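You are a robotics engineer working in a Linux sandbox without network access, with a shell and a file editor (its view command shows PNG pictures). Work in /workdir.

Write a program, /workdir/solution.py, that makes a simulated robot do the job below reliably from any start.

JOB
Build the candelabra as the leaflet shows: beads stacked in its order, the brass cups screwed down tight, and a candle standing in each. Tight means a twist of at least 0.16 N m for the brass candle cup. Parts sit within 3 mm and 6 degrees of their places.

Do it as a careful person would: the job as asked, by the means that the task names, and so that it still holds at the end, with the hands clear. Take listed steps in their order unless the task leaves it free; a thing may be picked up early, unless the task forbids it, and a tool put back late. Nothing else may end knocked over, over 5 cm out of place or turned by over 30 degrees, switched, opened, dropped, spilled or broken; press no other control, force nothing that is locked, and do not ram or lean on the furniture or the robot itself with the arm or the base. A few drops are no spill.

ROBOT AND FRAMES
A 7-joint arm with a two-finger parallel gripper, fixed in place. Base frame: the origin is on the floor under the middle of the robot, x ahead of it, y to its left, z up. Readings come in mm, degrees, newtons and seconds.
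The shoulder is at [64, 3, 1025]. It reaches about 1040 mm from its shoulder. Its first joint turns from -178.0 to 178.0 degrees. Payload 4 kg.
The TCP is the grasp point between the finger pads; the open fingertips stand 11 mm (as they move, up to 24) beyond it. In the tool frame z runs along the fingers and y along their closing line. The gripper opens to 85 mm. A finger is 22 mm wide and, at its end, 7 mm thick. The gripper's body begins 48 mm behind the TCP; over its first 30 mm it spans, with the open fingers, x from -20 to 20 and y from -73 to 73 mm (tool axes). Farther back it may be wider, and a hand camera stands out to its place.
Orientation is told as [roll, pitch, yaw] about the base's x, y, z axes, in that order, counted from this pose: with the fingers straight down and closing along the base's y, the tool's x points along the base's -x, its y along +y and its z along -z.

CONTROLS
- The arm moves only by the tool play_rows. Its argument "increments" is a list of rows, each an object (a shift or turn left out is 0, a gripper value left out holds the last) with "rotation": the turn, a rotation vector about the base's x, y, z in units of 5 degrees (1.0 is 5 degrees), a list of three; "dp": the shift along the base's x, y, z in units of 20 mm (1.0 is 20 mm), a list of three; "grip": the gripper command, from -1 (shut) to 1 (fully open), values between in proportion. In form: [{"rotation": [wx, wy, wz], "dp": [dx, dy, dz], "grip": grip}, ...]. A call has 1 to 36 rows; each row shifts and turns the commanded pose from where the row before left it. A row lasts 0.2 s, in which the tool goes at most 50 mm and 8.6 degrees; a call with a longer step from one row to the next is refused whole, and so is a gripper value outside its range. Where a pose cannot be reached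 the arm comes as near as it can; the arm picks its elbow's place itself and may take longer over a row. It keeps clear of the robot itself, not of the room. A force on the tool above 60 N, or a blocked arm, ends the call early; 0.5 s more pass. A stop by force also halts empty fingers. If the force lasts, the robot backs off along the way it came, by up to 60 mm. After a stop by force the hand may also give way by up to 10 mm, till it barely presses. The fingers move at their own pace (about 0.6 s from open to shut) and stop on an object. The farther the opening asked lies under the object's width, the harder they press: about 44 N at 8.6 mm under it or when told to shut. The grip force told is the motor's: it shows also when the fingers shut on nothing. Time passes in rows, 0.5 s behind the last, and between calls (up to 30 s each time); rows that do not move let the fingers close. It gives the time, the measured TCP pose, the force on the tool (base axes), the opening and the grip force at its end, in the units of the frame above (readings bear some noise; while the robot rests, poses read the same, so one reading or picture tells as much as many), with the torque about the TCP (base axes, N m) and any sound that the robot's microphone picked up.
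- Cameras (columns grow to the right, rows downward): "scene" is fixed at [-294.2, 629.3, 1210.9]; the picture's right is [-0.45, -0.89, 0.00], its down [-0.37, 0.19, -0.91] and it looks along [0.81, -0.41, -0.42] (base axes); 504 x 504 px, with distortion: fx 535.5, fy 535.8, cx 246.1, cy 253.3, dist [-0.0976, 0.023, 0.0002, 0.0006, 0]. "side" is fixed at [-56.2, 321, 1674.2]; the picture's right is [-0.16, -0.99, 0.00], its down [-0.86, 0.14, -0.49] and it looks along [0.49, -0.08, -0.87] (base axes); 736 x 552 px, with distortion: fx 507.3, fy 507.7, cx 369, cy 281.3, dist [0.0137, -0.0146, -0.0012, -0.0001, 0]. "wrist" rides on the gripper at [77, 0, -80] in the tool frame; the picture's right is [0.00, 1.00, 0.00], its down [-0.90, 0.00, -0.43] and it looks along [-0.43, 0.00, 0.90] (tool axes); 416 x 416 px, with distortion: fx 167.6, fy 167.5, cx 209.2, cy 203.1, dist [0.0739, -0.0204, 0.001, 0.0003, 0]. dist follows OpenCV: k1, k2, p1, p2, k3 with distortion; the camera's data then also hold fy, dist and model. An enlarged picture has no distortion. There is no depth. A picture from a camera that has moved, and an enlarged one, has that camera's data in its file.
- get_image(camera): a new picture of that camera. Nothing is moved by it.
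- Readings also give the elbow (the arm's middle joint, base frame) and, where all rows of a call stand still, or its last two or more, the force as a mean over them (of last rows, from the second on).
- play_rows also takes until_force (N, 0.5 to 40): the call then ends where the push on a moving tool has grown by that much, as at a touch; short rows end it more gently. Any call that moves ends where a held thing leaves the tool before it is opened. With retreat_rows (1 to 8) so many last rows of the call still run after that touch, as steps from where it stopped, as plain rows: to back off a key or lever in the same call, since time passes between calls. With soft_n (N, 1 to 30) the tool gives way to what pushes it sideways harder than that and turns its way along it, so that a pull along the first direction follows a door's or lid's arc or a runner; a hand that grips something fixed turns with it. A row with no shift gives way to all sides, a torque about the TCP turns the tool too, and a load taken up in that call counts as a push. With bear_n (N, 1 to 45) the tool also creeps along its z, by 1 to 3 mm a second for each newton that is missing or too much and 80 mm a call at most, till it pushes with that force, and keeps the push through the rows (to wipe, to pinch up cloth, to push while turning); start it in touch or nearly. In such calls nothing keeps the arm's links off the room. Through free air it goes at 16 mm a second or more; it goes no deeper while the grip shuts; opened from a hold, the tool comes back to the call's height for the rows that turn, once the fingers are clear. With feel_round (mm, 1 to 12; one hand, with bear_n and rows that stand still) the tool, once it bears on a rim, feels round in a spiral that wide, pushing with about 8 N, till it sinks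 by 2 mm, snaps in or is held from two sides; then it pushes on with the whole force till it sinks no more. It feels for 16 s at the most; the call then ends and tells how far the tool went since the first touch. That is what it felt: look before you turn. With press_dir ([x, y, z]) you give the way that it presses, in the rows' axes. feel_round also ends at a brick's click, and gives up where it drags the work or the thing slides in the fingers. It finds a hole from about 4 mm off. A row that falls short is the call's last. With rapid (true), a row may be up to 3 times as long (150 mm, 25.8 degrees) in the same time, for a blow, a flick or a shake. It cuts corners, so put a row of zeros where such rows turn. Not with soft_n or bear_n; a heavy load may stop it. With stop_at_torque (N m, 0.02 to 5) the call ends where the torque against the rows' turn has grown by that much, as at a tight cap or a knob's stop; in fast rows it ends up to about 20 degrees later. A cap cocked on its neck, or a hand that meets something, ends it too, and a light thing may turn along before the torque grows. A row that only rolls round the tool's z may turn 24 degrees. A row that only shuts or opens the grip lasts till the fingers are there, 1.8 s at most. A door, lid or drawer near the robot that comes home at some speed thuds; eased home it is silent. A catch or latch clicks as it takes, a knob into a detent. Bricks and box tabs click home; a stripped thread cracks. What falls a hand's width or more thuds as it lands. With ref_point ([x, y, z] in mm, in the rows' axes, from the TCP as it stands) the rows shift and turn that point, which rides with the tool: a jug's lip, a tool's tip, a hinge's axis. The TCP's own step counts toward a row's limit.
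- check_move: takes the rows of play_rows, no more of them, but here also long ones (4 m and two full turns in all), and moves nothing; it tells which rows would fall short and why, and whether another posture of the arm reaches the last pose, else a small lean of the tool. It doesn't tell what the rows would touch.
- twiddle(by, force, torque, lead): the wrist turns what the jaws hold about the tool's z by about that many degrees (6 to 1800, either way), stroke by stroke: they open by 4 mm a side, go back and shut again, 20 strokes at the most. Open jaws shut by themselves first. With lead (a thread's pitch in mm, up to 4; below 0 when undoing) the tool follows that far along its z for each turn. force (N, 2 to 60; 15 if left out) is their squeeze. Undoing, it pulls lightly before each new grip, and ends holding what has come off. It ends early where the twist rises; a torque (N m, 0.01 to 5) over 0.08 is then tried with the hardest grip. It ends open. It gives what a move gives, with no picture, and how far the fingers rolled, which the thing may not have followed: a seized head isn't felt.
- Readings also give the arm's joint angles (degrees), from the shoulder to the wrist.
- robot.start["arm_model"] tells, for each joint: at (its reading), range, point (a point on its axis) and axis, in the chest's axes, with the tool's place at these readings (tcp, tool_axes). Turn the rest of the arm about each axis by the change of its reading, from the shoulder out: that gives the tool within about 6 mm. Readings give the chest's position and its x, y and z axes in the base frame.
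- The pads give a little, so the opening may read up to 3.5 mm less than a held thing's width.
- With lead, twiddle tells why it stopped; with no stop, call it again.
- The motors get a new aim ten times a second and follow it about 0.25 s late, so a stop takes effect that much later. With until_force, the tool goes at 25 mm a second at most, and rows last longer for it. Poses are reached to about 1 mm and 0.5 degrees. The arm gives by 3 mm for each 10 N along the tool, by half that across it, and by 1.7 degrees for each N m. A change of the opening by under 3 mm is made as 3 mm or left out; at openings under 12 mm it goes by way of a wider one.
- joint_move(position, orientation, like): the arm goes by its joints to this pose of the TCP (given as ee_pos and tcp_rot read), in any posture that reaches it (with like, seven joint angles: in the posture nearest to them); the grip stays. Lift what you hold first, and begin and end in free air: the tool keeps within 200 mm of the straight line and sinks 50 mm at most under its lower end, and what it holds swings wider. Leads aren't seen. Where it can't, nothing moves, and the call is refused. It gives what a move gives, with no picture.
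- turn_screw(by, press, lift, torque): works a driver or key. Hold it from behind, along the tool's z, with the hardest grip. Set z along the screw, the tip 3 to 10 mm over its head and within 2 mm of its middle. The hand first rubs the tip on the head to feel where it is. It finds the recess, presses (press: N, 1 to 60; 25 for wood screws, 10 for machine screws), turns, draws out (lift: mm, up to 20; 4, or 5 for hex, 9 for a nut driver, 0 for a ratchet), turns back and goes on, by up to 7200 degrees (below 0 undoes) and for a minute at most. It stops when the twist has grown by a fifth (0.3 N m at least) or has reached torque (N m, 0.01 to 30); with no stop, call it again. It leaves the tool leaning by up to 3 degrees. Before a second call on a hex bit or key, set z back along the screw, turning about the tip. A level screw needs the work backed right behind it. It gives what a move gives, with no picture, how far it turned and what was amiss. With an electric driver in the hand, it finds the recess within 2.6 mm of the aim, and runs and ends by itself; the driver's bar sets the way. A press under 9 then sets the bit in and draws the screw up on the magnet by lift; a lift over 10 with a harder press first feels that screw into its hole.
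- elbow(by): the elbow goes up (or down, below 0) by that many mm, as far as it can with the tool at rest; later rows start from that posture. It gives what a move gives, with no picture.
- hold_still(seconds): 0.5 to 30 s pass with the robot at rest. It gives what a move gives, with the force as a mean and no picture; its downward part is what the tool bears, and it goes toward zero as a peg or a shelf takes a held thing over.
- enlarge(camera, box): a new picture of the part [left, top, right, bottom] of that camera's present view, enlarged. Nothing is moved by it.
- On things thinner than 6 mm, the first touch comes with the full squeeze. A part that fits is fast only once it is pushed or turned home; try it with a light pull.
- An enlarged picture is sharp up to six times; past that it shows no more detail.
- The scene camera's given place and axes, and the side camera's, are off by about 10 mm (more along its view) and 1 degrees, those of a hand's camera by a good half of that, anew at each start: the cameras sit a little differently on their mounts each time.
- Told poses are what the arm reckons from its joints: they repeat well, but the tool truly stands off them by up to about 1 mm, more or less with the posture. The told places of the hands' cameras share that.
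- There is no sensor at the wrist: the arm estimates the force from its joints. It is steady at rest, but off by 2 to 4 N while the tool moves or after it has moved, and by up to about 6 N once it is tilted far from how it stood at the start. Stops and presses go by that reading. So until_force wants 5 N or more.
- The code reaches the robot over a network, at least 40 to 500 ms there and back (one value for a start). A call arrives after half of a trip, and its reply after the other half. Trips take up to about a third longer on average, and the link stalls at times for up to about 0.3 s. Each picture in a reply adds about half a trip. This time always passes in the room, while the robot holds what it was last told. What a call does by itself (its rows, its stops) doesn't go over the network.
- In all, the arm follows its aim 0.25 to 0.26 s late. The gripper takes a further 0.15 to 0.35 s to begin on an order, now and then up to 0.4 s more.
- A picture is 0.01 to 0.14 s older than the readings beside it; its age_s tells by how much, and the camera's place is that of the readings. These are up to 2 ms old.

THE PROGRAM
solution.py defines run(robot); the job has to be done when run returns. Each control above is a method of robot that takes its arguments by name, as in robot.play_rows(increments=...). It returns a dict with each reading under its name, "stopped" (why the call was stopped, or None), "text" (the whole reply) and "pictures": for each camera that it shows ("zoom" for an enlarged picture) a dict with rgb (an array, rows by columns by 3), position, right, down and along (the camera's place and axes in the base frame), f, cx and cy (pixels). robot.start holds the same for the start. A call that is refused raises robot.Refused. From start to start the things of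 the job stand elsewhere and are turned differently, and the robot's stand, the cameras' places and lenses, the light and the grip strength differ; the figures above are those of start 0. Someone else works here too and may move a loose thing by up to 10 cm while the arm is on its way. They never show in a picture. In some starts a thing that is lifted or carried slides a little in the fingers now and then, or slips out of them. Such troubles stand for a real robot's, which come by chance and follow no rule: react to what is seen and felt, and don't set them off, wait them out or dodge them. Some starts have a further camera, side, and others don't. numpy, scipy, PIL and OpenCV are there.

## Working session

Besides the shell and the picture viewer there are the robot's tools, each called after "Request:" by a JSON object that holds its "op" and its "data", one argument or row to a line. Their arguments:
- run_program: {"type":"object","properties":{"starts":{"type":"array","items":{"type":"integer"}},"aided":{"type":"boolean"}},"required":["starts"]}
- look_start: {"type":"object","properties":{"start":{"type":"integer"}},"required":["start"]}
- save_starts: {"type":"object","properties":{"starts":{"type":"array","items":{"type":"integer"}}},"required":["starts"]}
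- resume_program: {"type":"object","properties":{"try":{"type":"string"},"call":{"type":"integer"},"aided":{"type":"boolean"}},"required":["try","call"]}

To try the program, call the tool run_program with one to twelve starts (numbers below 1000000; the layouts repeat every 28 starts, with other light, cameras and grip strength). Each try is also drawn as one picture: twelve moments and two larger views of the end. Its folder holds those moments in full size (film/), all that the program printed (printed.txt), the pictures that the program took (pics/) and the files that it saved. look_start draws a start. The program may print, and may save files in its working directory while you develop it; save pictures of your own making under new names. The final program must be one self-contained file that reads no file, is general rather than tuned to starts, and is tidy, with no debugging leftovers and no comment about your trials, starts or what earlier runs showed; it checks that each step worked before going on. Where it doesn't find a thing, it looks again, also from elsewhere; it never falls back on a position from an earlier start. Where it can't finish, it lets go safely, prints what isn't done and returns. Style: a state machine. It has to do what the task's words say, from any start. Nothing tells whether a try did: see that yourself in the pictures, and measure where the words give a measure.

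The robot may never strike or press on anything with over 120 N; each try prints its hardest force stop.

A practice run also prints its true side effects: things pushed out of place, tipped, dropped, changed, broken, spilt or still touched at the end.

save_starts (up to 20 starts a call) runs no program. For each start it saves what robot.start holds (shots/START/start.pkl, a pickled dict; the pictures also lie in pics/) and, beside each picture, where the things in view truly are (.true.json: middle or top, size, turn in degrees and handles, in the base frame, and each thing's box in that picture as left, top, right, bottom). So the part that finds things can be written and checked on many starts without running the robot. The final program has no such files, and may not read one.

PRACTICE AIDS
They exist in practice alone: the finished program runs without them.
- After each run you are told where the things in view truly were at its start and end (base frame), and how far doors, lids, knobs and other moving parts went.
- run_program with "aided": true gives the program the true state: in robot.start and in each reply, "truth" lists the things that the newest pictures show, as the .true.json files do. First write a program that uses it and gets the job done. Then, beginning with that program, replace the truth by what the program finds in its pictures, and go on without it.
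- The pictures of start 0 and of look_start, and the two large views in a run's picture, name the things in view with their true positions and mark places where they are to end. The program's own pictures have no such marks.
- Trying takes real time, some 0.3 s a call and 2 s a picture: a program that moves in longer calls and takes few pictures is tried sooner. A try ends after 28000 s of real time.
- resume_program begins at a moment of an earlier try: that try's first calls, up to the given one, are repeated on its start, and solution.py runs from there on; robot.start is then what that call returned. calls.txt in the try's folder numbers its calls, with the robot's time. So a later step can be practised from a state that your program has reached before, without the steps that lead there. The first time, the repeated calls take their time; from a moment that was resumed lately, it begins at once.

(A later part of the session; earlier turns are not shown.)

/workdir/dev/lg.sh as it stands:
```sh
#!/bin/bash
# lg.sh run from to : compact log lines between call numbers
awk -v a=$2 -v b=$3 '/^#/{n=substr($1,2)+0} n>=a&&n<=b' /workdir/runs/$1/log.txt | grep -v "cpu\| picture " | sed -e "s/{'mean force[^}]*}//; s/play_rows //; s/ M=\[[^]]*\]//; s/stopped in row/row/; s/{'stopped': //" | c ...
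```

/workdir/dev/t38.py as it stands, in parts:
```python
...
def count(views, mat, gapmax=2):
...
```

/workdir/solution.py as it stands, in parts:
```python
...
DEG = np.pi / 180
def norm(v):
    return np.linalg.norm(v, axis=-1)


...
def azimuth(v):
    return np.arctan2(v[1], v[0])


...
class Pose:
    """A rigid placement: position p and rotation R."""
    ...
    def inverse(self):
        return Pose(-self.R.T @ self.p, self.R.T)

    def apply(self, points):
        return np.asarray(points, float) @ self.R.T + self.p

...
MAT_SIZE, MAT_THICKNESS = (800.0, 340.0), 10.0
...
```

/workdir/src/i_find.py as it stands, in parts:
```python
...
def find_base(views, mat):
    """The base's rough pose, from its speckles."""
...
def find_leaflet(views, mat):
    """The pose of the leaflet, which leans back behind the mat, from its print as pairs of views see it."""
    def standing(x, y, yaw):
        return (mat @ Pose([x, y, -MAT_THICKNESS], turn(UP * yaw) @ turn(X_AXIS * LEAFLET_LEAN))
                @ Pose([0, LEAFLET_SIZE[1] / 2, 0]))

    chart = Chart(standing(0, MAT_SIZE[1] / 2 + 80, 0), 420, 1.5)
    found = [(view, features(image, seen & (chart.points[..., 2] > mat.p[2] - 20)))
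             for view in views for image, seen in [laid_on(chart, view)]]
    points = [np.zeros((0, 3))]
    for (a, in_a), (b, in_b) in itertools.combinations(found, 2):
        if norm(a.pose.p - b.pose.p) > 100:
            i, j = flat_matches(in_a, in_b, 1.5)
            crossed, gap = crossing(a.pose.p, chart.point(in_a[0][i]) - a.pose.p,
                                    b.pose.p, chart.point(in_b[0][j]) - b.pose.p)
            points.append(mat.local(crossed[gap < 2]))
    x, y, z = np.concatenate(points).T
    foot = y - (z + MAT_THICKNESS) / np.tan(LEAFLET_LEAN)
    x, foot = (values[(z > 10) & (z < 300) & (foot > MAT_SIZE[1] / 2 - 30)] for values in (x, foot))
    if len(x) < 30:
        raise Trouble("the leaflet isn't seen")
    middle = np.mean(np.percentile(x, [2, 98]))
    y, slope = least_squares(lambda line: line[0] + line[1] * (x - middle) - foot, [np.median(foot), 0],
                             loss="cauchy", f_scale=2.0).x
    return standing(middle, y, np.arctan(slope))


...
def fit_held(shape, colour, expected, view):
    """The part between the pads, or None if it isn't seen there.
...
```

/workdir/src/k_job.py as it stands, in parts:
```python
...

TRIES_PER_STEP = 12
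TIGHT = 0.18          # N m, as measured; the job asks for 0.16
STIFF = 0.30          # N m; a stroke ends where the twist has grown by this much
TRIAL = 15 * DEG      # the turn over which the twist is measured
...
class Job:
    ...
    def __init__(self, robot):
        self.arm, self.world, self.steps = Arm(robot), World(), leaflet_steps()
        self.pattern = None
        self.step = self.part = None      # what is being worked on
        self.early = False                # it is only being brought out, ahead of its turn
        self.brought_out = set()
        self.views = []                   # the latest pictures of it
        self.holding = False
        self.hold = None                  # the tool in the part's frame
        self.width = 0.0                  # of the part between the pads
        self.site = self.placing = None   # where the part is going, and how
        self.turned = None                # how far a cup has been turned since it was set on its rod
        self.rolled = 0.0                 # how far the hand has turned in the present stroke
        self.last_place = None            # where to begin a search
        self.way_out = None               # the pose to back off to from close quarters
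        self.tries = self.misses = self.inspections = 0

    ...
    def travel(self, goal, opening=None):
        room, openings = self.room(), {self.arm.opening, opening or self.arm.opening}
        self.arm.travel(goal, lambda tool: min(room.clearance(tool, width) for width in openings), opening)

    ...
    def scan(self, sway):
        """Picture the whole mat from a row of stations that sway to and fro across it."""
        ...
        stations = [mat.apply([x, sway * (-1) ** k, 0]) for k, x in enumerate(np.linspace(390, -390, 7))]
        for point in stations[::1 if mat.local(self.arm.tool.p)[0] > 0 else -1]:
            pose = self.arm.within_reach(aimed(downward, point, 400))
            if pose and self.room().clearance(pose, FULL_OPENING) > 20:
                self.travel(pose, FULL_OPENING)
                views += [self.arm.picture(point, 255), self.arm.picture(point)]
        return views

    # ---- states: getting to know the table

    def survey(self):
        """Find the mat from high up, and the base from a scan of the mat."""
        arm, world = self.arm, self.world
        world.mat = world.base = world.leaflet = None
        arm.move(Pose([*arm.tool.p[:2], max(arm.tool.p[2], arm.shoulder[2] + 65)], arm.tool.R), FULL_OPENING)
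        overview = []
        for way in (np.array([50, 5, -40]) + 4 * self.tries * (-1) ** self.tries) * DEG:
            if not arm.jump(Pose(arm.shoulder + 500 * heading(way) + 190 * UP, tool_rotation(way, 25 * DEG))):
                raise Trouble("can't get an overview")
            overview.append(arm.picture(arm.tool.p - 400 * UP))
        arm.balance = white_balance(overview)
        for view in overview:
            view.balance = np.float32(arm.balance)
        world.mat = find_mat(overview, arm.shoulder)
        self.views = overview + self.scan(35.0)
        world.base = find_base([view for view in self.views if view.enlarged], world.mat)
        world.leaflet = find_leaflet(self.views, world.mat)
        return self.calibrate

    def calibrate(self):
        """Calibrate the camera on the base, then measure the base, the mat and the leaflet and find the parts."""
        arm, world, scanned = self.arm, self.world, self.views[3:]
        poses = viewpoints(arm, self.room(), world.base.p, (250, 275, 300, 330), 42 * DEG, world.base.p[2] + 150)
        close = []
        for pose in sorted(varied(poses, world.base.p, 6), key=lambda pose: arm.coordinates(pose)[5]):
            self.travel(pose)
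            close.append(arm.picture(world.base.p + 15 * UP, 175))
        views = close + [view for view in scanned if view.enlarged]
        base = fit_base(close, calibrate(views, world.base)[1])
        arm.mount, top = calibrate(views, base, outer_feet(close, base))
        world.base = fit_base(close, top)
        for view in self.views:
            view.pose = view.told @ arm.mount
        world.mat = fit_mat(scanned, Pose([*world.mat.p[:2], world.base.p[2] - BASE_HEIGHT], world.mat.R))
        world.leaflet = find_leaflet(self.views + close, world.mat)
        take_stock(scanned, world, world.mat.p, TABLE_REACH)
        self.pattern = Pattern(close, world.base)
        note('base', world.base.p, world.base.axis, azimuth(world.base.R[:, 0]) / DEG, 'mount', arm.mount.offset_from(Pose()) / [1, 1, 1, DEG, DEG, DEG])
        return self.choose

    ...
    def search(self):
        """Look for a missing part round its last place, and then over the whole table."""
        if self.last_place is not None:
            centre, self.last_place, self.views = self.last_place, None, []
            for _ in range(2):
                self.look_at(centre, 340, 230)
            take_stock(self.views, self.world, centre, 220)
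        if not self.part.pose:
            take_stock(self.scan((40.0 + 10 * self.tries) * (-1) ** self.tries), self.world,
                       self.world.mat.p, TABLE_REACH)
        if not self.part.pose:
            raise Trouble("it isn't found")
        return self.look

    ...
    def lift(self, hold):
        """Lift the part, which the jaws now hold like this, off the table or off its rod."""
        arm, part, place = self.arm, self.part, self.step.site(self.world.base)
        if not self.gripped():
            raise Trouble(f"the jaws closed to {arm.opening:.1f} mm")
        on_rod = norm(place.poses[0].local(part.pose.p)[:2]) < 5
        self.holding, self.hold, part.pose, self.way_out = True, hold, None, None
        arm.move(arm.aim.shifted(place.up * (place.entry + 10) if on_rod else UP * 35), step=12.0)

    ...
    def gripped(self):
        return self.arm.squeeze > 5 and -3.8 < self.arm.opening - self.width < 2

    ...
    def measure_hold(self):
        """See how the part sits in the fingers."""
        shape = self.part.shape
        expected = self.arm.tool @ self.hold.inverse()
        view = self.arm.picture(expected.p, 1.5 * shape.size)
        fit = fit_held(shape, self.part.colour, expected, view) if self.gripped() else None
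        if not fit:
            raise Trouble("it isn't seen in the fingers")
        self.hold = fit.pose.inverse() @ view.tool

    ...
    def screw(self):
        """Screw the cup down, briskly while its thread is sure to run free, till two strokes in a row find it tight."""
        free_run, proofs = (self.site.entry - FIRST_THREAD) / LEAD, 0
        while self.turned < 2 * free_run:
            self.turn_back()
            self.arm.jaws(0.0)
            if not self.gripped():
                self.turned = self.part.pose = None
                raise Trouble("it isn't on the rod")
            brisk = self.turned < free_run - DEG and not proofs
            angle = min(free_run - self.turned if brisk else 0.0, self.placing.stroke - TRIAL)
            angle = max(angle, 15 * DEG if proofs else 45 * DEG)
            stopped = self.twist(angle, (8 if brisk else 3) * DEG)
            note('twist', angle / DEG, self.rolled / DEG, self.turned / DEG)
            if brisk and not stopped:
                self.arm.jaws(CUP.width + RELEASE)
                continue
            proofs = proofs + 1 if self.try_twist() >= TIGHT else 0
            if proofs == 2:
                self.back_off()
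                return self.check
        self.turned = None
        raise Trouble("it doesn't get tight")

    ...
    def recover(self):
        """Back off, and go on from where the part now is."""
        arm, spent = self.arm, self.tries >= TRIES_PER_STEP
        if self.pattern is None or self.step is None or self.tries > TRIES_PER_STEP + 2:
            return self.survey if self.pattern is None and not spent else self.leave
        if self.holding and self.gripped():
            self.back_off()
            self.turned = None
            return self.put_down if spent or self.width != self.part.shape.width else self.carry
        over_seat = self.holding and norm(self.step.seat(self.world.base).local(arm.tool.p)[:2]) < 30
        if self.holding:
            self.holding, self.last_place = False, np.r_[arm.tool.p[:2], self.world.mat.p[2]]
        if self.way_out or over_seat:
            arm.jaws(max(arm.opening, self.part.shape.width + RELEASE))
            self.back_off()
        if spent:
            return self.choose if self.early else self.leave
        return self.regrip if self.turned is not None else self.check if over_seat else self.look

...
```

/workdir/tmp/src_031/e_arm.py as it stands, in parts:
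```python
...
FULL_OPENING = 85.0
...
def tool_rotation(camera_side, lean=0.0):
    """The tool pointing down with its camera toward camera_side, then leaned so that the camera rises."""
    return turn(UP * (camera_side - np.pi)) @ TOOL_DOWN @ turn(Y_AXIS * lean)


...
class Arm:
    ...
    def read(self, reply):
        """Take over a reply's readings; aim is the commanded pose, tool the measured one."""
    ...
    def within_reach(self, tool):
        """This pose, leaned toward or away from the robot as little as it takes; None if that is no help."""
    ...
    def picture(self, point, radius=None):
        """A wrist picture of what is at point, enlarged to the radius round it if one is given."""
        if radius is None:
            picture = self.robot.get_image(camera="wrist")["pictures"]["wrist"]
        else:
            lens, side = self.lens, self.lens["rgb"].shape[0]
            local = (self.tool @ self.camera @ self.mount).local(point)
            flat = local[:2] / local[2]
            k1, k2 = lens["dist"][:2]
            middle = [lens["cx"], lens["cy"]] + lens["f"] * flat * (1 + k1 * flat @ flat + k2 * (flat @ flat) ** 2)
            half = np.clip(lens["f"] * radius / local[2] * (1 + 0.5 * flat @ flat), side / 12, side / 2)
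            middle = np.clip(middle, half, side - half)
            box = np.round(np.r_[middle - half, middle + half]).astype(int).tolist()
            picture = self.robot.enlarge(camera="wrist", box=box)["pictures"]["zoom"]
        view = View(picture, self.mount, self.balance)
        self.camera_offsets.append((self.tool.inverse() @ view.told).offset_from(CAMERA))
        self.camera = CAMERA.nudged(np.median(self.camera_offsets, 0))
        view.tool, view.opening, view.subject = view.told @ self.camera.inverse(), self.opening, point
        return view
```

```bash
cd /workdir; python - <<'E'
import re
def sub(f,a,b):
    s=open(f).read(); assert s.count(a)==1,(f,a,s.count(a)); open(f,'w').write(s.replace(a,b))
# picture retake
sub('src/e_arm.py','''        """A wrist picture of what is at point, enlarged to the radius round it if one is given."""''',
 '''        """A wrist picture, taken at rest, of what is at point; enlarged to the radius round it if one is given."""''')
sub('src/e_arm.py','''self.opening, point
        return view
''','''self.opening, point
        at_rest, self.tool = norm(view.tool.p - self.tool.p) < 1.5, view.tool
        return view if at_rest else self.picture(point, radius)
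''')
sub('src/k_job.py','''        expected = self.arm.tool @ self.hold.inverse()
        view = self.arm.picture(expected.p, 1.5 * shape.size)
        fit = fit_held(shape, self.part.colour, expected, view) if self.gripped() else None
''','''        view = self.arm.picture((self.arm.tool @ self.hold.inverse()).p, 1.5 * shape.size)
        fit = fit_held(shape, self.part.colour, view.tool @ self.hold.inverse(), view) if self.gripped() else None
''')
# leaflet
sub('src/i_find.py','crossed[gap < 2]','crossed[gap < 12]')
sub('src/i_find.py','standing(0, MAT_SIZE[1] / 2 + 80, 0), 420, 1.5','standing(0, MAT_SIZE[1] / 2 + 80, 0), 420, 1.5')
sub('src/k_job.py','''    # ---- states: getting to know the table
''','''    def face_leaflet(self):
        """Picture what stands behind the mat from three stations high over it."""
        arm, mat, views = self.arm, self.world.mat, []
        forward = tool_rotation(azimuth(mat.R[:, 1]), 50 * DEG)
        for x in (170, 0, -170):
            pose = arm.within_reach(Pose(mat.apply([x, 0, 420]), forward))
            if pose:
                self.travel(pose, FULL_OPENING)
                views.append(arm.picture(mat.apply([0, MAT_SIZE[1] / 2 + 160, 130]), 370))
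        return views

    # ---- states: getting to know the table
''')
sub('src/k_job.py','''        """Find the mat from high up, and the base from a scan of the mat."""''','''        """Find the mat and the leaflet from high up, and the base from a scan of the mat."""''')
sub('src/k_job.py','''4 * self.tries * (-1) ** self.tries) * DEG:''','''4 * (self.tries % 6) * (-1) ** self.tries) * DEG:''')
sub('src/k_job.py','''        self.views = overview + self.scan(35.0)
        world.base = find_base([view for view in self.views if view.enlarged], world.mat)
        world.leaflet = find_leaflet(self.views, world.mat)
''','''        self.overview = overview + self.face_leaflet()
        world.leaflet = find_leaflet(self.overview, world.mat)
        self.views = self.scan(35.0)
        world.base = find_base([view for view in self.views if view.enlarged], world.mat)
''')
sub('src/k_job.py','self.arm, self.world, self.views[3:]','self.arm, self.world, self.views')
sub('src/k_job.py','''        for view in self.views:
            view.pose = view.told @ arm.mount''','''        for view in self.overview + scanned:
            view.pose = view.told @ arm.mount''')
sub('src/k_job.py','find_leaflet(self.views + close, world.mat)','find_leaflet(self.overview, world.mat)')
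sub('src/k_job.py','''        self.pattern = None
''','''        self.overview, self.pattern = [], None
''')
sub('src/k_job.py','(40.0 + 10 * self.tries) * (-1)','(40.0 + 10 * (self.tries % 7)) * (-1)')
sub('src/k_job.py','TRIES_PER_STEP = 12\n','TRIES_PER_STEP = 20\nMISSES_PER_HOLD = 6   # after so many misses a part is set down and taken anew\n')
sub('src/k_job.py','''            return self.put_down if spent or self.width != self.part.shape.width else self.carry
''','''            if spent or self.width != self.part.shape.width:
                return self.put_down
            return self.carry if self.misses < MISSES_PER_HOLD else self.set_aside
''')
sub('src/k_job.py','''        self.holding, self.hold, part.pose, self.way_out = True, hold, None, None
''','''        self.holding, self.hold, part.pose, self.way_out, self.misses = True, hold, None, None, 0
''')
sub('src/k_job.py','till two strokes in a row find it tight','till it proves tight again and again')
sub('src/k_job.py','if proofs == 2:','if proofs == PROOFS:')
sub('src/k_job.py','STIFF = 0.30 ','PROOFS = 3            # so many strokes in a row have to find a cup tight\nSTIFF = 0.30 ')
E
sed -n 1,16p src/k_job.py; ./mk.sh dev; awk 'length>120' solution.py | grep -v "note(" | head -5; cat dev/resume.txt; ls runs/035_start103/s | sed -n '/^108/p'; tail -n +1085 runs/035_start103/calls.txt | head -8 | cut -c1-120
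```

```text
# ----------------------------------------------------------------------------- the job

TRIES_PER_STEP = 20
MISSES_PER_HOLD = 6   # after so many misses a part is set down and taken anew
TIGHT = 0.18          # N m, as measured; the job asks for 0.16
PROOFS = 3            # so many strokes in a row have to find a cup tight
STIFF = 0.30          # N m; a stroke ends where the twist has grown by this much
TRIAL = 15 * DEG      # the turn over which the twist is measured
LEAD = THREAD_PITCH / (2 * np.pi)
FIRST_THREAD = 2.2    # how far a cup slips over its rod before the threads meet


@dataclass
class Step:
2256 solution.py
    def __init__(s,robot): s._r=robot; s.start=robot.start; s.Refused=robot.Refused; s.n=0; s.last=robot.start; s.log=open('log.txt','w'); s.t=0; s.truth={}
                extra={a:b for a,b in r.items() if a not in ('text','pictures','truth','chest position','chest axes','elbow','joint angles',"joints allow a turn about the tool's z of",'ee_pos','tcp_rot','ft_force','moment','grip_width','gripper_force','t') and b is not None}
                extra={a[:30]:(b[:70] if isinstance(b,str) else b) for a,b in extra.items() if not a.startswith('stopped in')}
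                s.log.write(f"#{s.n} {n} {len(k.get('increments',''))} t={r['t']} p={r['ee_pos']} r={r['tcp_rot']} F={r['ft_force']} M={r['moment']} w={r['grip_width']} g={r['gripper_force']} q={np.round(r['joint angles']).astype(int).tolist()} {extra or ''} { {a:b for a,b in k.items() if a!='increments'} or ''}\n"); s.log.flush()
        v=pic(self,*a,**k); v.tag=tag[0]; v.truth=spy.last.get('truth'); rgb=v.rgb; v.rgb=cv2.imencode('.png',rgb,[16,1])[1]
/workdir/runs/032_start45/s/0308_screw.pkl
1083_pick.pkl
1089_carry.pkl
1085 1835.0 s enlarge
1086 1836.0 s play_rows
1087 1841.3 s play_rows
1088 1842.6 s play_rows
1089 1843.9 s play_rows
1090 1846.4 s elbow
1091 1851.6 s play_rows
1092 1851.8 s enlarge
```

```bash
cd /workdir; echo /workdir/runs/035_start103/s/1089_carry.pkl > dev/resume.txt
```

```text
(no output)
```

Request:
{"op": "resume_program", "data": {
  "try": "035_start103",
  "call": 1089
}}

```text
start 103: the program ran to its end; ended at 2094 s after 155 calls; force stops 0; side effects: none; picture: runs/036_start103/film.png
truly, at the start (base frame, mm): candelabra base middle [539.0, 589.0, 825.0], turned 129.0 degrees; teal cone bead middle [757.0, 303.0, 761.0], turned 20.0 degrees; yellow ball bead middle [786.0, 194.0, 763.0], turned 22.0 degrees; red disc bead middle [196.0, 449.0, 757.0], turned -7.0 degrees; purple hexagon bead middle [694.0, 194.0, 759.0], turned 6.0 degrees; pink ball bead middle [344.0, 505.0, 763.0], turned 8.0 degrees; green cube bead middle [660.0, 286.0, 762.0], turned -57.0 degrees; orange disc bead middle [247.0, 643.0, 757.0], turned -62.0 degrees; blue ball bead middle [308.0, 407.0, 763.0], turned 5.0 degrees; red cone bead middle [707.0, 78.0, 761.0], turned 96.0 degrees; yellow cube bead middle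 [113.0, 480.0, 755.0], turned 140.0 degrees; blue disc bead middle [457.0, 438.0, 757.0], turned -138.0 degrees; white hexagon bead middle [269.0, 346.0, 756.0], turned -59.0 degrees; candle middle [472.0, 276.0, 805.0], turned -45.0 degrees; candle middle [511.0, 237.0, 805.0], turned -45.0 degrees; candle middle [550.0, 198.0, 805.0], turned -45.0 degrees
truly, at the end (base frame, mm): candelabra base middle [541.0, 592.0, 824.0], turned 130.0 degrees; teal cone bead middle [601.0, 512.0, 791.0], turned 51.0 degrees; yellow ball bead middle [605.0, 515.0, 817.0], turned 50.0 degrees; red disc bead middle [608.0, 518.0, 838.0], turned 46.0 degrees; purple hexagon bead middle [536.0, 588.0, 788.0], turned 9.0 degrees; pink ball bead middle [540.0, 590.0, 812.0], turned -41.0 degrees; green cube bead middle [543.0, 594.0, 838.0], turned 40.0 degrees; orange disc bead middle [546.0, 597.0, 859.0], turned -119.0 degrees; blue ball bead middle [549.0, 600.0, 880.0], turned -81.0 degrees; red cone bead middle [472.0, 664.0, 789.0], turned -177.0 degrees; yellow cube bead middle [475.0, 667.0, 814.0], turned 40.0 degrees; blue disc bead middle [478.0, 669.0, 834.0], turned -177.0 degrees; white hexagon bead middle [480.0, 672.0, 852.0], turned 131.0 degrees; candle middle [619.0, 529.0, 911.0], turned 30.0 degrees; candle middle [492.0, 683.0, 927.0], turned 72.0 degrees; candle middle [561.0, 610.0, 959.0], turned -119.0 degrees
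[1121] stand, candle on the short rod: it stopped 6.3 mm into its way in
[1151] stand, candle on the short rod: it doesn't meet the bottom of its cup
done: candle on the short rod
[1185] stand, candle on the medium rod: it stopped 0.3 mm into its way in
[1193] stand, candle on the medium rod: it stopped 0.4 mm into its way in
[1200] stand, candle on the medium rod: it stopped 0.2 mm into its way in
done: candle on the medium rod
done: candle on the tall rod
The candelabra is built.
t 2093.7 calls 1244 cpu 17
```

```bash
cd /workdir; dev/lg.sh 036_start103 1089 1215 185
```

```text
#1090 elbow 0 t=1846.4 p=[464.0, 279.2, 874.9] r=[0.5, 40.4, 148.6] F=[2.1, -1.1, 0.0] w=21.7 g=24.6 q=[71, 38, 18, 105, 43, 46, -121] {'out of reach, approached as fa': 'row 1'} {'by':
#1091 22 t=1851.6 p=[620.4, 529.8, 990.6] r=[0.1, 29.6, -136.8] F=[0.3, -1.3, 2.6] w=21.7 g=25.0 q=[37, 48, -16, 52, 17, 52, -9]  
  . held 41 0.87 [ 0.1  0.1 -0.1  0.1] 43 0.87 [ 0.3  0.1 -0.6 -0.1] 42 0.84 [ 0.4  0.1 -0.6  0. ] 43 0.86 [-0.4  0.1 -1.3 -1.5]
  . base [ 0.07  0.5   0.05 -0.01  0.01  0.43]
--- stand candle on the short rod (call 1095, t 1851.6)
#1096 2 t=1855.0 p=[618.5, 529.4, 972.2] r=[0.6, 29.3, -136.1] F=[0.0, -0.3, 0.1] w=21.7 g=24.9 q=[37, 49, -16, 54, 17, 50, -9]  
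#1097 1 t=1855.8 p=[619.0, 529.5, 971.2] r=[0.0, 29.1, -135.8] F=[0.6, 0.3, 0.0] w=21.7 g=24.8 q=[36, 49, -17, 54, 17, 50, -8]  
#1098 11 t=1858.7 p=[618.5, 528.3, 959.2] r=[0.1, 29.1, -135.8] F=[1.9, -0.6, 0.1] w=21.7 g=24.5 q=[36, 49, -17, 55, 17, 48, -8]  {'until_force': 6.0}
  . entered 8.34
#1099 14 t=1862.5 p=[616.5, 526.5, 947.1] r=[0.3, 29.4, -136.2] F=[0.2, -1.2, 1.0] w=21.7 g=24.8 q=[37, 49, -16, 58, 17, 45, -9] 'row 14: the force on the tool changed by as much as was
  . stood -0.43
--- let_go candle on the short rod (call 1099, t 1862.5)
#1100 1 t=1863.7 p=[616.4, 526.4, 946.7] r=[0.5, 28.9, -136.1] F=[0.5, -0.6, 0.5] w=33.5 g=0.0 q=[37, 50, -16, 57, 17, 46, -9]  
#1101 4 t=1865.2 p=[626.7, 536.6, 1031.0] r=[0.4, 28.8, -136.1] F=[0.8, 0.2, -0.9] w=33.5 g=0.0 q=[38, 50, -16, 40, 16, 62, -6]  
--- check candle on the short rod (call 1101, t 1865.2)
  . seated 0.04 [-0.01  0.    0.14 -0.   -0.09  0.  ]
#1103 7 t=1867.7 p=[533.6, 460.2, 1059.9] r=[29.0, 25.7, -84.9] F=[1.1, -1.2, 1.2] w=84.9 g=0.1 q=[27, 27, -26, 84, 25, 35, 25]  
  . seated 0.46 [-0.12  0.64  5.4  -1.63  0.28  0.  ]
#1105 5 t=1870.0 p=[612.8, 384.7, 1024.9] r=[-0.1, 54.8, -91.7] F=[-0.4, 0.1, 1.8] w=84.9 g=0.1 q=[-14, 57, -64, 73, 0, 45, 68]  
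  . seated 0.53 [ 0.64  0.76  0.79 -3.58  5.43 -0.  ]
#1107 elbow 0 t=1873.1 p=[612.9, 384.4, 1024.7] r=[-0.1, 54.8, -91.6] F=[-0.4, -0.2, 1.1] w=84.9 g=0.0 q=[3, 43, -20, 74, -48, 56, 98] {'out of reach, approached as fa': 'row 1'} {'by':
#1108 9 t=1875.7 p=[506.0, 540.9, 1054.9] r=[38.0, -0.1, -91.4] F=[1.7, -0.6, 0.2] w=84.9 g=0.1 q=[76, 45, 28, 53, 15, 66, 26]  
  . seated 0.55 [ 0.85  0.92  0.4  -3.79  5.83 -0.  ]
  . seated 0.84 [ 2.88  1.84  0.07 -2.48  2.92  0.  ]
--- pick candle on the short rod (call 1109, t 1875.7)
  . grasp 0.1 40.0 [ 0.   -8.51 35.14] 20.3
#1110 10 t=1879.4 p=[594.2, 503.6, 1024.7] r=[-0.2, 25.3, -137.3] F=[0.3, -1.2, -0.1] w=38.4 g=0.1 q=[51, 44, 20, 52, -17, 61, 8]  
  . confirm 0.6 [620.1  528.67 911.34] [ 0.13 -0.09 -0.18 -0.2   0.02  0.  ]
#1112 1 t=1880.6 p=[594.2, 503.6, 1024.7] r=[-0.1, 25.4, -137.2] F=[0.3, -1.3, -0.1] w=38.4 g=0.2 q=[51, 44, 20, 52, -17, 61, 8]  
#1113 22 t=1885.6 p=[620.4, 528.8, 947.5] r=[-0.1, 25.4, -137.2] F=[1.3, -0.3, 1.0] w=38.4 g=0.0 q=[50, 52, 18, 50, -18, 55, 8]  {'until_force': 9.0}
#1114 1 t=1887.1 p=[620.5, 528.6, 947.2] r=[-0.1, 25.3, -137.2] F=[1.2, -0.8, 0.7] w=21.7 g=24.3 q=[50, 52, 18, 50, -18, 55, 8]  
#1115 3 t=1888.4 p=[624.3, 532.2, 976.3] r=[-0.1, 25.3, -137.2] F=[0.7, -1.8, 0.5] w=21.7 g=24.2 q=[50, 52, 18, 44, -18, 60, 7]  
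--- carry candle on the short rod (call 1115, t 1888.4)
#1116 1 t=1890.1 p=[621.0, 530.3, 986.3] r=[0.2, 29.1, -136.1] F=[0.0, -0.8, -0.1] w=21.7 g=25.1 q=[50, 48, 18, 52, -18, 52, 9]  
  . held 47 0.91 [ 0.1  0.1 -0.   0.5] 46 0.91 [ 0.3  0.  -0.2  0.5] 46 0.91 [-0.3  0.1 -0.5 -0.3] 46 0.91 [ 0.4  0.  -0.1  0.7]
  . base [ 0.26  0.37 -0.16 -0.    0.    0.44]
--- stand candle on the short rod (call 1118, t 1890.1)
#1119 2 t=1892.3 p=[618.5, 528.4, 969.5] r=[0.5, 28.6, -136.1] F=[0.8, 0.0, 0.6] w=21.7 g=25.1 q=[51, 48, 19, 54, -19, 51, 10]  
#1120 1 t=1894.0 p=[618.8, 529.2, 972.6] r=[0.5, 28.6, -136.1] F=[0.9, -0.7, 0.4] w=21.7 g=24.7 q=[51, 48, 19, 54, -19, 51, 10]  
#1121 10 t=1896.7 p=[617.9, 527.4, 960.7] r=[0.4, 28.9, -136.1] F=[2.0, 0.6, 1.0] w=21.7 g=24.6 q=[51, 48, 19, 56, -19, 49, 11]  {'until_force': 6.0}
  . entered 6.28
!!! it stopped 6.3 mm into its way in
--- recover candle on the short rod (call 1121, t 1896.7)
#1122 3 t=1898.2 p=[627.6, 536.0, 1030.9] r=[0.5, 28.7, -136.1] F=[0.2, 0.0, 0.8] w=21.7 g=24.8 q=[50, 49, 20, 41, -18, 63, 8]  
--- carry candle on the short rod (call 1122, t 1898.2)
#1123 3 t=1899.7 p=[620.0, 530.5, 986.3] r=[0.5, 28.6, -136.0] F=[1.7, -1.3, -1.0] w=21.7 g=25.2 q=[51, 48, 19, 51, -18, 54, 9]  
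  . held 51 0.96 [ 0.   0.  -0.1  0.1] 51 0.96 [ 0.1  0.  -0.2 -0. ] 51 0.96 [ 0.1  0.  -0.2  0. ] 51 0.96 [ 0.3  0.  -0.1  0.3]
  . base [ 0.32  0.59 -0.05 -0.    0.    0.47]
--- stand candle on the short rod (call 1125, t 1899.7)
#1126 2 t=1901.6 p=[619.0, 528.7, 970.6] r=[0.5, 28.6, -136.1] F=[0.5, -0.2, 0.6] w=21.7 g=25.0 q=[51, 48, 18, 54, -18, 51, 10]  
#1127 1 t=1902.6 p=[619.3, 528.6, 971.4] r=[-0.1, 28.4, -136.3] F=[1.3, 0.3, 0.3] w=21.7 g=25.2 q=[50, 49, 18, 54, -18, 52, 10]  
#1128 10 t=1905.2 p=[617.5, 526.9, 958.7] r=[0.2, 28.9, -136.2] F=[2.4, 0.0, -0.1] w=21.7 g=24.4 q=[51, 48, 18, 57, -18, 48, 10]  {'until_force': 6.0}
  . entered 8.45
#1129 14 t=1909.0 p=[615.5, 525.3, 947.3] r=[0.2, 29.2, -136.2] F=[1.4, -0.1, 0.9] w=21.7 g=25.1 q=[51, 48, 17, 59, -18, 45, 11] 'row 14: the force on the tool changed by as much as was
  . stood 0.18
--- let_go candle on the short rod (call 1129, t 1909.0)
#1130 1 t=1910.3 p=[615.6, 525.4, 947.3] r=[0.4, 28.8, -136.1] F=[1.1, 0.2, -0.3] w=33.5 g=0.0 q=[51, 48, 17, 58, -18, 46, 11]  
#1131 4 t=1911.9 p=[627.1, 536.2, 1030.4] r=[0.1, 28.3, -136.2] F=[0.2, -0.6, 0.4] w=33.5 g=0.1 q=[49, 50, 18, 40, -17, 63, 7]  
--- check candle on the short rod (call 1131, t 1911.9)
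  . seated 0.07 [-0.    0.02 -0.22 -0.13 -0.03  0.  ]
#1133 7 t=1914.9 p=[497.4, 451.2, 1133.0] r=[28.6, 25.5, -85.2] F=[0.6, 0.4, 1.1] w=84.9 g=0.1 q=[54, 18, 10, 81, -2, 44, 44]  
  . seated 0.5 [-0.14  0.71  5.39 -1.46  0.42 -0.  ]
#1135 5 t=1917.9 p=[611.2, 335.8, 1092.0] r=[-0.1, 54.7, -91.7] F=[0.6, 1.0, 2.2] w=84.9 g=0.0 q=[0, 38, -17, 70, -47, 66, 94]  
  . seated 0.56 [ 0.57  0.79  1.03 -3.55  4.97 -0.  ]
#1137 9 t=1921.0 p=[457.0, 569.8, 1117.3] r=[37.9, 0.1, -91.7] F=[2.2, -0.6, 0.1] w=84.9 g=0.0 q=[76, 45, 17, 38, 22, 82, 24]  
  . seated 0.58 [ 0.76  0.89  0.37 -3.76  5.26 -0.  ]
  . seated 0.82 [ 2.76  1.8   0.22 -2.42  2.46  0.  ]
--- pick candle on the short rod (call 1138, t 1921.0)
  . grasp 0.1 40.0 [ 0.   -8.51 35.14] 20.3
#1139 9 t=1924.1 p=[592.8, 505.1, 1025.3] r=[0.3, 25.6, -135.9] F=[0.2, -1.0, 0.8] w=37.5 g=0.1 q=[48, 43, 11, 52, -9, 60, 5]  
  . confirm 0.47 [620.18 528.77 911.25] [ 0.07 -0.1  -0.31 -0.23  0.16  0.  ]
#1141 1 t=1926.1 p=[594.5, 503.7, 1024.7] r=[0.3, 25.5, -135.9] F=[0.6, -0.9, -0.2] w=37.5 g=0.0 q=[48, 43, 10, 52, -9, 60, 6]  
#1142 22 t=1931.2 p=[620.7, 530.0, 947.1] r=[0.3, 25.5, -135.9] F=[0.5, -0.7, 1.3] w=37.5 g=0.0 q=[47, 52, 10, 50, -10, 54, 5]  {'until_force': 9.0}
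#1143 1 t=1932.7 p=[620.9, 529.9, 947.2] r=[-0.2, 25.3, -136.1] F=[0.4, -0.3, 0.7] w=21.7 g=24.6 q=[47, 52, 9, 49, -10, 54, 6]  
#1144 3 t=1934.0 p=[625.1, 533.5, 976.7] r=[-0.2, 25.3, -136.2] F=[1.2, -0.6, -0.6] w=21.7 g=24.8 q=[46, 52, 10, 43, -10, 60, 5]  
--- carry candle on the short rod (call 1144, t 1934.0)
#1145 1 t=1934.9 p=[621.9, 531.8, 986.6] r=[0.1, 29.1, -136.5] F=[1.1, -0.8, 0.2] w=21.7 g=25.5 q=[47, 48, 10, 51, -10, 52, 5]  
  . held 47 0.95 [ 0.1  0.1 -0.   0.7] 47 0.95 [ 0.3  0.  -0.2  0.7] 47 0.95 [-0.2  0.  -0.4  0. ] 47 0.95 [ 0.2  0.  -0.1  0.7]
  . base [ 0.14  0.35 -0.19 -0.01  0.    0.5 ]
--- stand candle on the short rod (call 1147, t 1934.9)
#1148 2 t=1936.9 p=[620.5, 529.8, 970.7] r=[0.4, 28.6, -135.9] F=[1.0, 0.2, 0.6] w=21.7 g=24.6 q=[47, 48, 9, 53, -10, 50, 6]  
#1149 1 t=1937.8 p=[619.6, 530.2, 971.4] r=[-0.1, 28.4, -136.7] F=[1.4, 0.2, 1.4] w=21.7 g=24.6 q=[47, 48, 9, 53, -10, 51, 5]  
#1150 10 t=1940.5 p=[618.2, 528.1, 957.4] r=[0.3, 28.5, -136.4] F=[3.4, 0.9, -0.6] w=21.7 g=25.0 q=[47, 48, 9, 55, -10, 48, 5]  {'until_force': 6.0}
  . entered 9.78
#1151 14 t=1944.0 p=[616.1, 526.2, 947.6] r=[0.3, 29.1, -135.9] F=[3.7, 0.2, 6.8] w=21.7 g=24.8 q=[47, 48, 9, 58, -10, 45, 6]  {'until_force': 7.0}
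!!! it doesn't meet the bottom of its cup
--- recover candle on the short rod (call 1151, t 1944.0)
#1152 4 t=1945.6 p=[627.5, 536.3, 1032.1] r=[0.2, 28.4, -136.0] F=[1.4, -0.6, 0.8] w=21.7 g=24.7 q=[46, 49, 9, 40, -9, 63, 4]  
--- carry candle on the short rod (call 1152, t 1945.6)
#1153 3 t=1947.0 p=[621.4, 532.0, 990.0] r=[0.2, 28.7, -135.9] F=[0.4, -0.9, 1.3] w=21.7 g=24.9 q=[47, 48, 9, 50, -9, 54, 5]  
  . held 47 0.91 [ 0.1 -0.   0.   0.6] 46 0.9 [ 0.2 -0.  -0.   0.6] 47 0.91 [-0.5 -0.  -0.3 -0.3] 47 0.91 [ 0.2 -0.   0.1  0.8]
  . base [-0.13  0.58 -0.07  0.01  0.01  0.51]
--- stand candle on the short rod (call 1157, t 1947.0)
#1158 2 t=1949.5 p=[619.5, 529.7, 971.6] r=[0.4, 27.8, -135.8] F=[0.3, 1.1, 0.5] w=21.7 g=25.1 q=[48, 49, 11, 52, -11, 52, 6]  
#1159 1 t=1950.5 p=[619.9, 530.8, 971.8] r=[0.2, 28.4, -136.4] F=[0.3, 0.4, 1.1] w=21.7 g=24.8 q=[48, 49, 11, 52, -11, 51, 6]  
#1160 10 t=1953.2 p=[618.4, 528.3, 959.1] r=[-0.1, 28.2, -136.6] F=[2.1, -0.3, 1.0] w=21.7 g=24.7 q=[48, 49, 10, 55, -11, 49, 6]  {'until_force': 6.0}
  . entered 8.19
#1161 14 t=1957.0 p=[616.4, 527.1, 947.7] r=[0.3, 28.2, -135.9] F=[2.5, 0.2, 2.6] w=21.7 g=24.4 q=[48, 49, 10, 56, -11, 47, 6] 'row 14: the force on the tool changed by as much as was a
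  . stood 0.48
--- let_go candle on the short rod (call 1161, t 1957.0)
#1162 1 t=1958.3 p=[616.0, 526.0, 947.5] r=[0.3, 28.2, -135.9] F=[0.9, -0.8, 1.5] w=33.5 g=0.0 q=[48, 49, 10, 57, -11, 47, 7]  
#1163 4 t=1960.2 p=[628.0, 538.0, 1031.2] r=[0.1, 27.7, -136.5] F=[0.4, -0.3, -0.4] w=33.5 g=0.0 q=[46, 50, 11, 38, -10, 65, 4]  
--- check candle on the short rod (call 1163, t 1960.2)
  . seated 0.07 [-0.03  0.03 -0.42 -0.26 -0.19  0.  ]
#1165 7 t=1962.8 p=[509.2, 453.9, 1108.0] r=[29.0, 25.3, -85.0] F=[0.7, -1.4, 0.2] w=84.9 g=0.0 q=[47, 20, 1, 83, 3, 40, 41]  
  . seated 0.51 [-0.08  0.59  5.98 -1.35  0.5  -0.  ]
#1167 5 t=1965.2 p=[612.4, 352.1, 1069.6] r=[0.2, 54.7, -91.8] F=[1.0, -0.4, 0.8] w=84.9 g=0.0 q=[-2, 40, -23, 72, -44, 60, 93]  
  . seated 0.5 [ 0.52  0.65  1.98 -3.01  4.69 -0.  ]
--- choose candle on the short rod (call 1168, t 1965.2)
--- look candle on the medium rod (call 1168, t 1965.2)
#1169 7 t=1967.8 p=[479.9, 137.5, 954.8] r=[-0.4, 38.2, -107.7] F=[0.0, -0.3, 0.7] w=84.9 g=0.1 q=[-22, 22, -19, 114, -45, 46, 110]  
#1171 5 t=1970.2 p=[514.3, 246.9, 986.5] r=[-0.1, 0.0, -107.3] F=[2.1, -0.2, -0.9] w=84.9 g=0.1 q=[34, 31, 9, 76, -5, 74, 48]  
  . stock candle 0.87 37.97 [549.68 197.24 805.  ] [0. 0. 1.]
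  . stock candle 0.61 17.07 [510.66 235.76 804.54] [0.01 0.03 1.  ]
--- pick candle on the medium rod (call 1172, t 1970.2)
  . grasp 0.96 50.0 [  0.   -10.14  33.51] 20.3
#1173 23 t=1979.8 p=[472.6, 301.8, 892.7] r=[1.8, 51.1, 123.0] F=[1.0, -0.9, -0.6] w=38.1 g=0.0 q=[87, 64, 57, 76, 0, 73, -103]  
  . confirm 0.7 [510.65 236.13 804.89] [-0.01  0.37  0.35  0.72 -0.54 -0.  ]
#1175 1 t=1981.0 p=[471.4, 301.9, 893.2] r=[1.0, 50.6, 122.4] F=[2.1, -1.3, -0.3] w=38.1 g=0.1 q=[87, 63, 57, 77, 0, 72, -103]  
#1176 22 t=1986.1 p=[507.2, 244.4, 837.7] r=[1.0, 50.6, 122.4] F=[1.3, 0.3, 0.2] w=38.1 g=0.1 q=[83, 66, 56, 85, -1, 59, -102]  {'until_force': 9.0}
#1177 1 t=1987.4 p=[507.3, 244.4, 837.7] r=[1.0, 50.6, 122.4] F=[1.3, 0.0, 0.3] w=21.7 g=25.1 q=[83, 66, 56, 85, -1, 59, -102]  
#1178 3 t=1988.7 p=[506.8, 244.3, 872.8] r=[1.0, 50.6, 122.5] F=[1.5, -0.6, -0.7] w=21.7 g=24.9 q=[83, 63, 57, 84, 1, 62, -101]  
--- carry candle on the medium rod (call 1178, t 1988.7)
#1179 elbow 0 t=1991.1 p=[506.9, 244.4, 872.6] r=[1.0, 50.5, 122.4] F=[2.2, -1.6, -0.8] w=21.7 g=25.0 q=[64, 52, 17, 83, 36, 70, -128] {'out of reach, approached as fa': 'row 1'} {'by':
#1180 32 t=1998.5 p=[494.4, 684.0, 1000.7] r=[-4.0, 39.8, -124.2] F=[0.7, -1.0, 0.5] w=21.7 g=25.0 q=[45, 49, -26, 56, 25, 38, -13]  
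  . held 29 0.8 [0.4 0.1 0.4 1.1] 30 0.8 [0.6 0.1 0.2 1.2] 31 0.79 [0.7 0.1 0.2 1.2] 31 0.77 [0.8 0.  0.1 1.4]
  . base [ 0.02  0.39 -0.03 -0.   -0.    0.53]
--- stand candle on the medium rod (call 1182, t 1998.5)
#1183 2 t=2000.4 p=[493.0, 682.3, 984.7] r=[-3.8, 38.8, -124.1] F=[-0.2, -0.6, 0.7] w=21.7 g=24.7 q=[46, 50, -25, 57, 25, 38, -13]  
#1184 1 t=2001.3 p=[492.8, 682.6, 984.9] r=[-3.7, 38.3, -124.0] F=[0.2, -0.9, 1.3] w=21.7 g=25.0 q=[46, 50, -26, 56, 25, 39, -13]  
#1185 10 t=2004.2 p=[491.7, 681.1, 980.7] r=[-3.8, 38.7, -124.1] F=[1.2, 0.5, 1.4] w=21.7 g=25.2 q=[46, 50, -25, 58, 25, 37, -14] 'row 10: the force on the tool changed by as much as wa
  . entered 0.27
!!! it stopped 0.3 mm into its way in
--- recover candle on the medium rod (call 1185, t 2004.2)
#1186 3 t=2005.8 p=[501.8, 689.9, 1045.0] r=[-3.2, 37.9, -123.2] F=[0.9, -0.3, 1.1] w=21.7 g=24.7 q=[47, 51, -27, 43, 23, 51, -8]  
--- carry candle on the medium rod (call 1186, t 2005.8)
#1187 3 t=2007.1 p=[496.5, 684.3, 1002.9] r=[-3.3, 38.4, -123.3] F=[0.2, -1.5, 2.1] w=21.7 g=24.9 q=[46, 50, -26, 53, 24, 42, -11]  
  . held 26 0.73 [0.1 0.  0.1 0.2] 26 0.73 [-0.   0.   0.2  0.2] 26 0.73 [0.1 0.  0.1 0.2] 22 0.64 [1.7 0.  1.1 3. ]
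  . base [-0.12  0.15 -0.01 -0.   -0.    0.36]
--- stand candle on the medium rod (call 1190, t 2007.1)
#1191 2 t=2009.3 p=[493.8, 682.5, 984.7] r=[-3.4, 38.2, -123.3] F=[0.3, 0.3, 0.9] w=21.7 g=24.8 q=[46, 51, -25, 56, 24, 39, -12]  
#1192 1 t=2010.2 p=[493.9, 681.5, 984.3] r=[-3.4, 38.2, -124.2] F=[0.8, 0.1, 0.2] w=21.7 g=25.1 q=[46, 50, -24, 56, 24, 39, -13]  
#1193 10 t=2013.1 p=[492.8, 680.8, 980.5] r=[-3.4, 38.6, -124.2] F=[1.1, -0.2, 0.6] w=21.7 g=24.7 q=[46, 50, -24, 58, 25, 37, -13] 'row 10: the force on the tool changed by as much as w
  . entered 0.38
!!! it stopped 0.4 mm into its way in
--- recover candle on the medium rod (call 1193, t 2013.1)
#1194 3 t=2014.5 p=[501.2, 689.8, 1044.5] r=[-3.5, 37.7, -123.7] F=[0.8, -2.1, 1.2] w=21.7 g=24.9 q=[47, 51, -26, 43, 22, 51, -8]  
--- carry candle on the medium rod (call 1194, t 2014.5)
#1195 3 t=2016.2 p=[495.7, 683.8, 1000.2] r=[-3.6, 37.9, -123.8] F=[0.8, -0.6, 1.0] w=21.7 g=24.6 q=[46, 50, -25, 53, 23, 42, -11]  
  . held 30 0.81 [ 0.  -0.  -0.  -0.1] 33 0.86 [ 0.6  0.  -0.7  0.1] 33 0.85 [ 0.5 -0.  -0.5  0.1] 32 0.84 [ 0.2 -0.  -0.3 -0.1]
  . base [-0.15  0.23 -0.02 -0.   -0.    0.49]
--- stand candle on the medium rod (call 1197, t 2016.2)
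#1198 2 t=2018.3 p=[493.8, 681.0, 984.2] r=[-3.6, 37.9, -123.8] F=[0.9, 0.6, 0.7] w=21.7 g=24.7 q=[46, 50, -24, 56, 23, 39, -12]  
#1199 1 t=2019.2 p=[493.2, 680.0, 985.5] r=[-3.7, 38.4, -123.9] F=[1.0, 0.1, 0.4] w=21.7 g=24.8 q=[46, 50, -24, 57, 24, 38, -12]  
#1200 10 t=2022.1 p=[491.8, 679.1, 980.8] r=[-3.7, 38.9, -123.9] F=[0.5, 0.2, 0.9] w=21.7 g=25.0 q=[46, 50, -24, 58, 24, 36, -12] 'row 10: the force on the tool changed by as much as wa
  . entered 0.17
!!! it stopped 0.2 mm into its way in
--- recover candle on the medium rod (call 1200, t 2022.1)
#1201 3 t=2023.5 p=[501.6, 690.3, 1043.8] r=[-3.5, 37.9, -123.8] F=[-0.3, -1.9, 1.0] w=21.7 g=25.0 q=[48, 51, -26, 44, 22, 51, -8]  
--- carry candle on the medium rod (call 1201, t 2023.5)
#1202 3 t=2025.0 p=[496.3, 684.2, 1003.6] r=[-3.4, 38.2, -123.8] F=[0.6, -0.9, 2.9] w=21.7 g=24.7 q=[47, 50, -24, 53, 22, 42, -11]  
  . held 29 0.76 [ 0.1 -0.   0.1  0.2] 29 0.75 [ 0.4  0.  -0.2  0.2] 30 0.76 [ 0.4 -0.  -0.2  0.3] 30 0.76 [ 0.3 -0.  -0.1  0.3]
  . base [ 0.04  0.02 -0.   -0.   -0.    0.38]
--- stand candle on the medium rod (call 1206, t 2025.0)
#1207 2 t=2027.5 p=[494.9, 684.1, 984.1] r=[-3.5, 37.9, -123.9] F=[0.1, 0.1, 0.5] w=21.7 g=24.7 q=[47, 51, -24, 55, 23, 40, -11]  
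#1208 1 t=2028.4 p=[495.3, 682.3, 985.1] r=[-3.5, 37.9, -123.8] F=[-0.3, 0.0, 0.9] w=21.7 g=25.3 q=[46, 50, -24, 55, 23, 40, -11]  
#1209 11 t=2031.3 p=[493.2, 682.0, 971.4] r=[-3.6, 38.1, -123.9] F=[0.7, 1.4, 0.0] w=21.7 g=24.9 q=[46, 51, -23, 57, 23, 37, -12]  {'until_force': 6.0}
  . entered 9.37
#1210 14 t=2035.1 p=[491.6, 680.0, 961.1] r=[-3.8, 38.4, -124.1] F=[-0.2, 0.0, 2.5] w=21.7 g=24.8 q=[46, 51, -23, 60, 23, 34, -13] 'row 14: the force on the tool changed by as much as w
  . stood 0.34
--- let_go candle on the medium rod (call 1210, t 2035.1)
#1211 1 t=2036.4 p=[491.5, 680.1, 961.1] r=[-3.6, 37.9, -123.9] F=[-0.1, -0.1, 1.4] w=33.5 g=0.1 q=[47, 51, -23, 59, 23, 36, -12]  
#1212 4 t=2037.9 p=[501.8, 689.2, 1043.3] r=[-3.3, 37.9, -123.4] F=[1.2, 0.2, 0.5] w=33.5 g=0.0 q=[48, 51, -25, 44, 21, 50, -8]  
--- check candle on the medium rod (call 1212, t 2037.9)
  . seated 0.12 [ 0.02 -0.02 -0.05  0.02  0.25 -0.  ]
#1214 7 t=2040.8 p=[393.4, 577.3, 1147.8] r=[29.1, 25.6, -70.1] F=[0.7, -0.7, 0.6] w=84.9 g=0.0 q=[40, 26, -35, 70, 27, 51, 26]  
  . seated 0.59 [ 0.06  0.13  3.9  -0.68  0.46 -0.  ]
```

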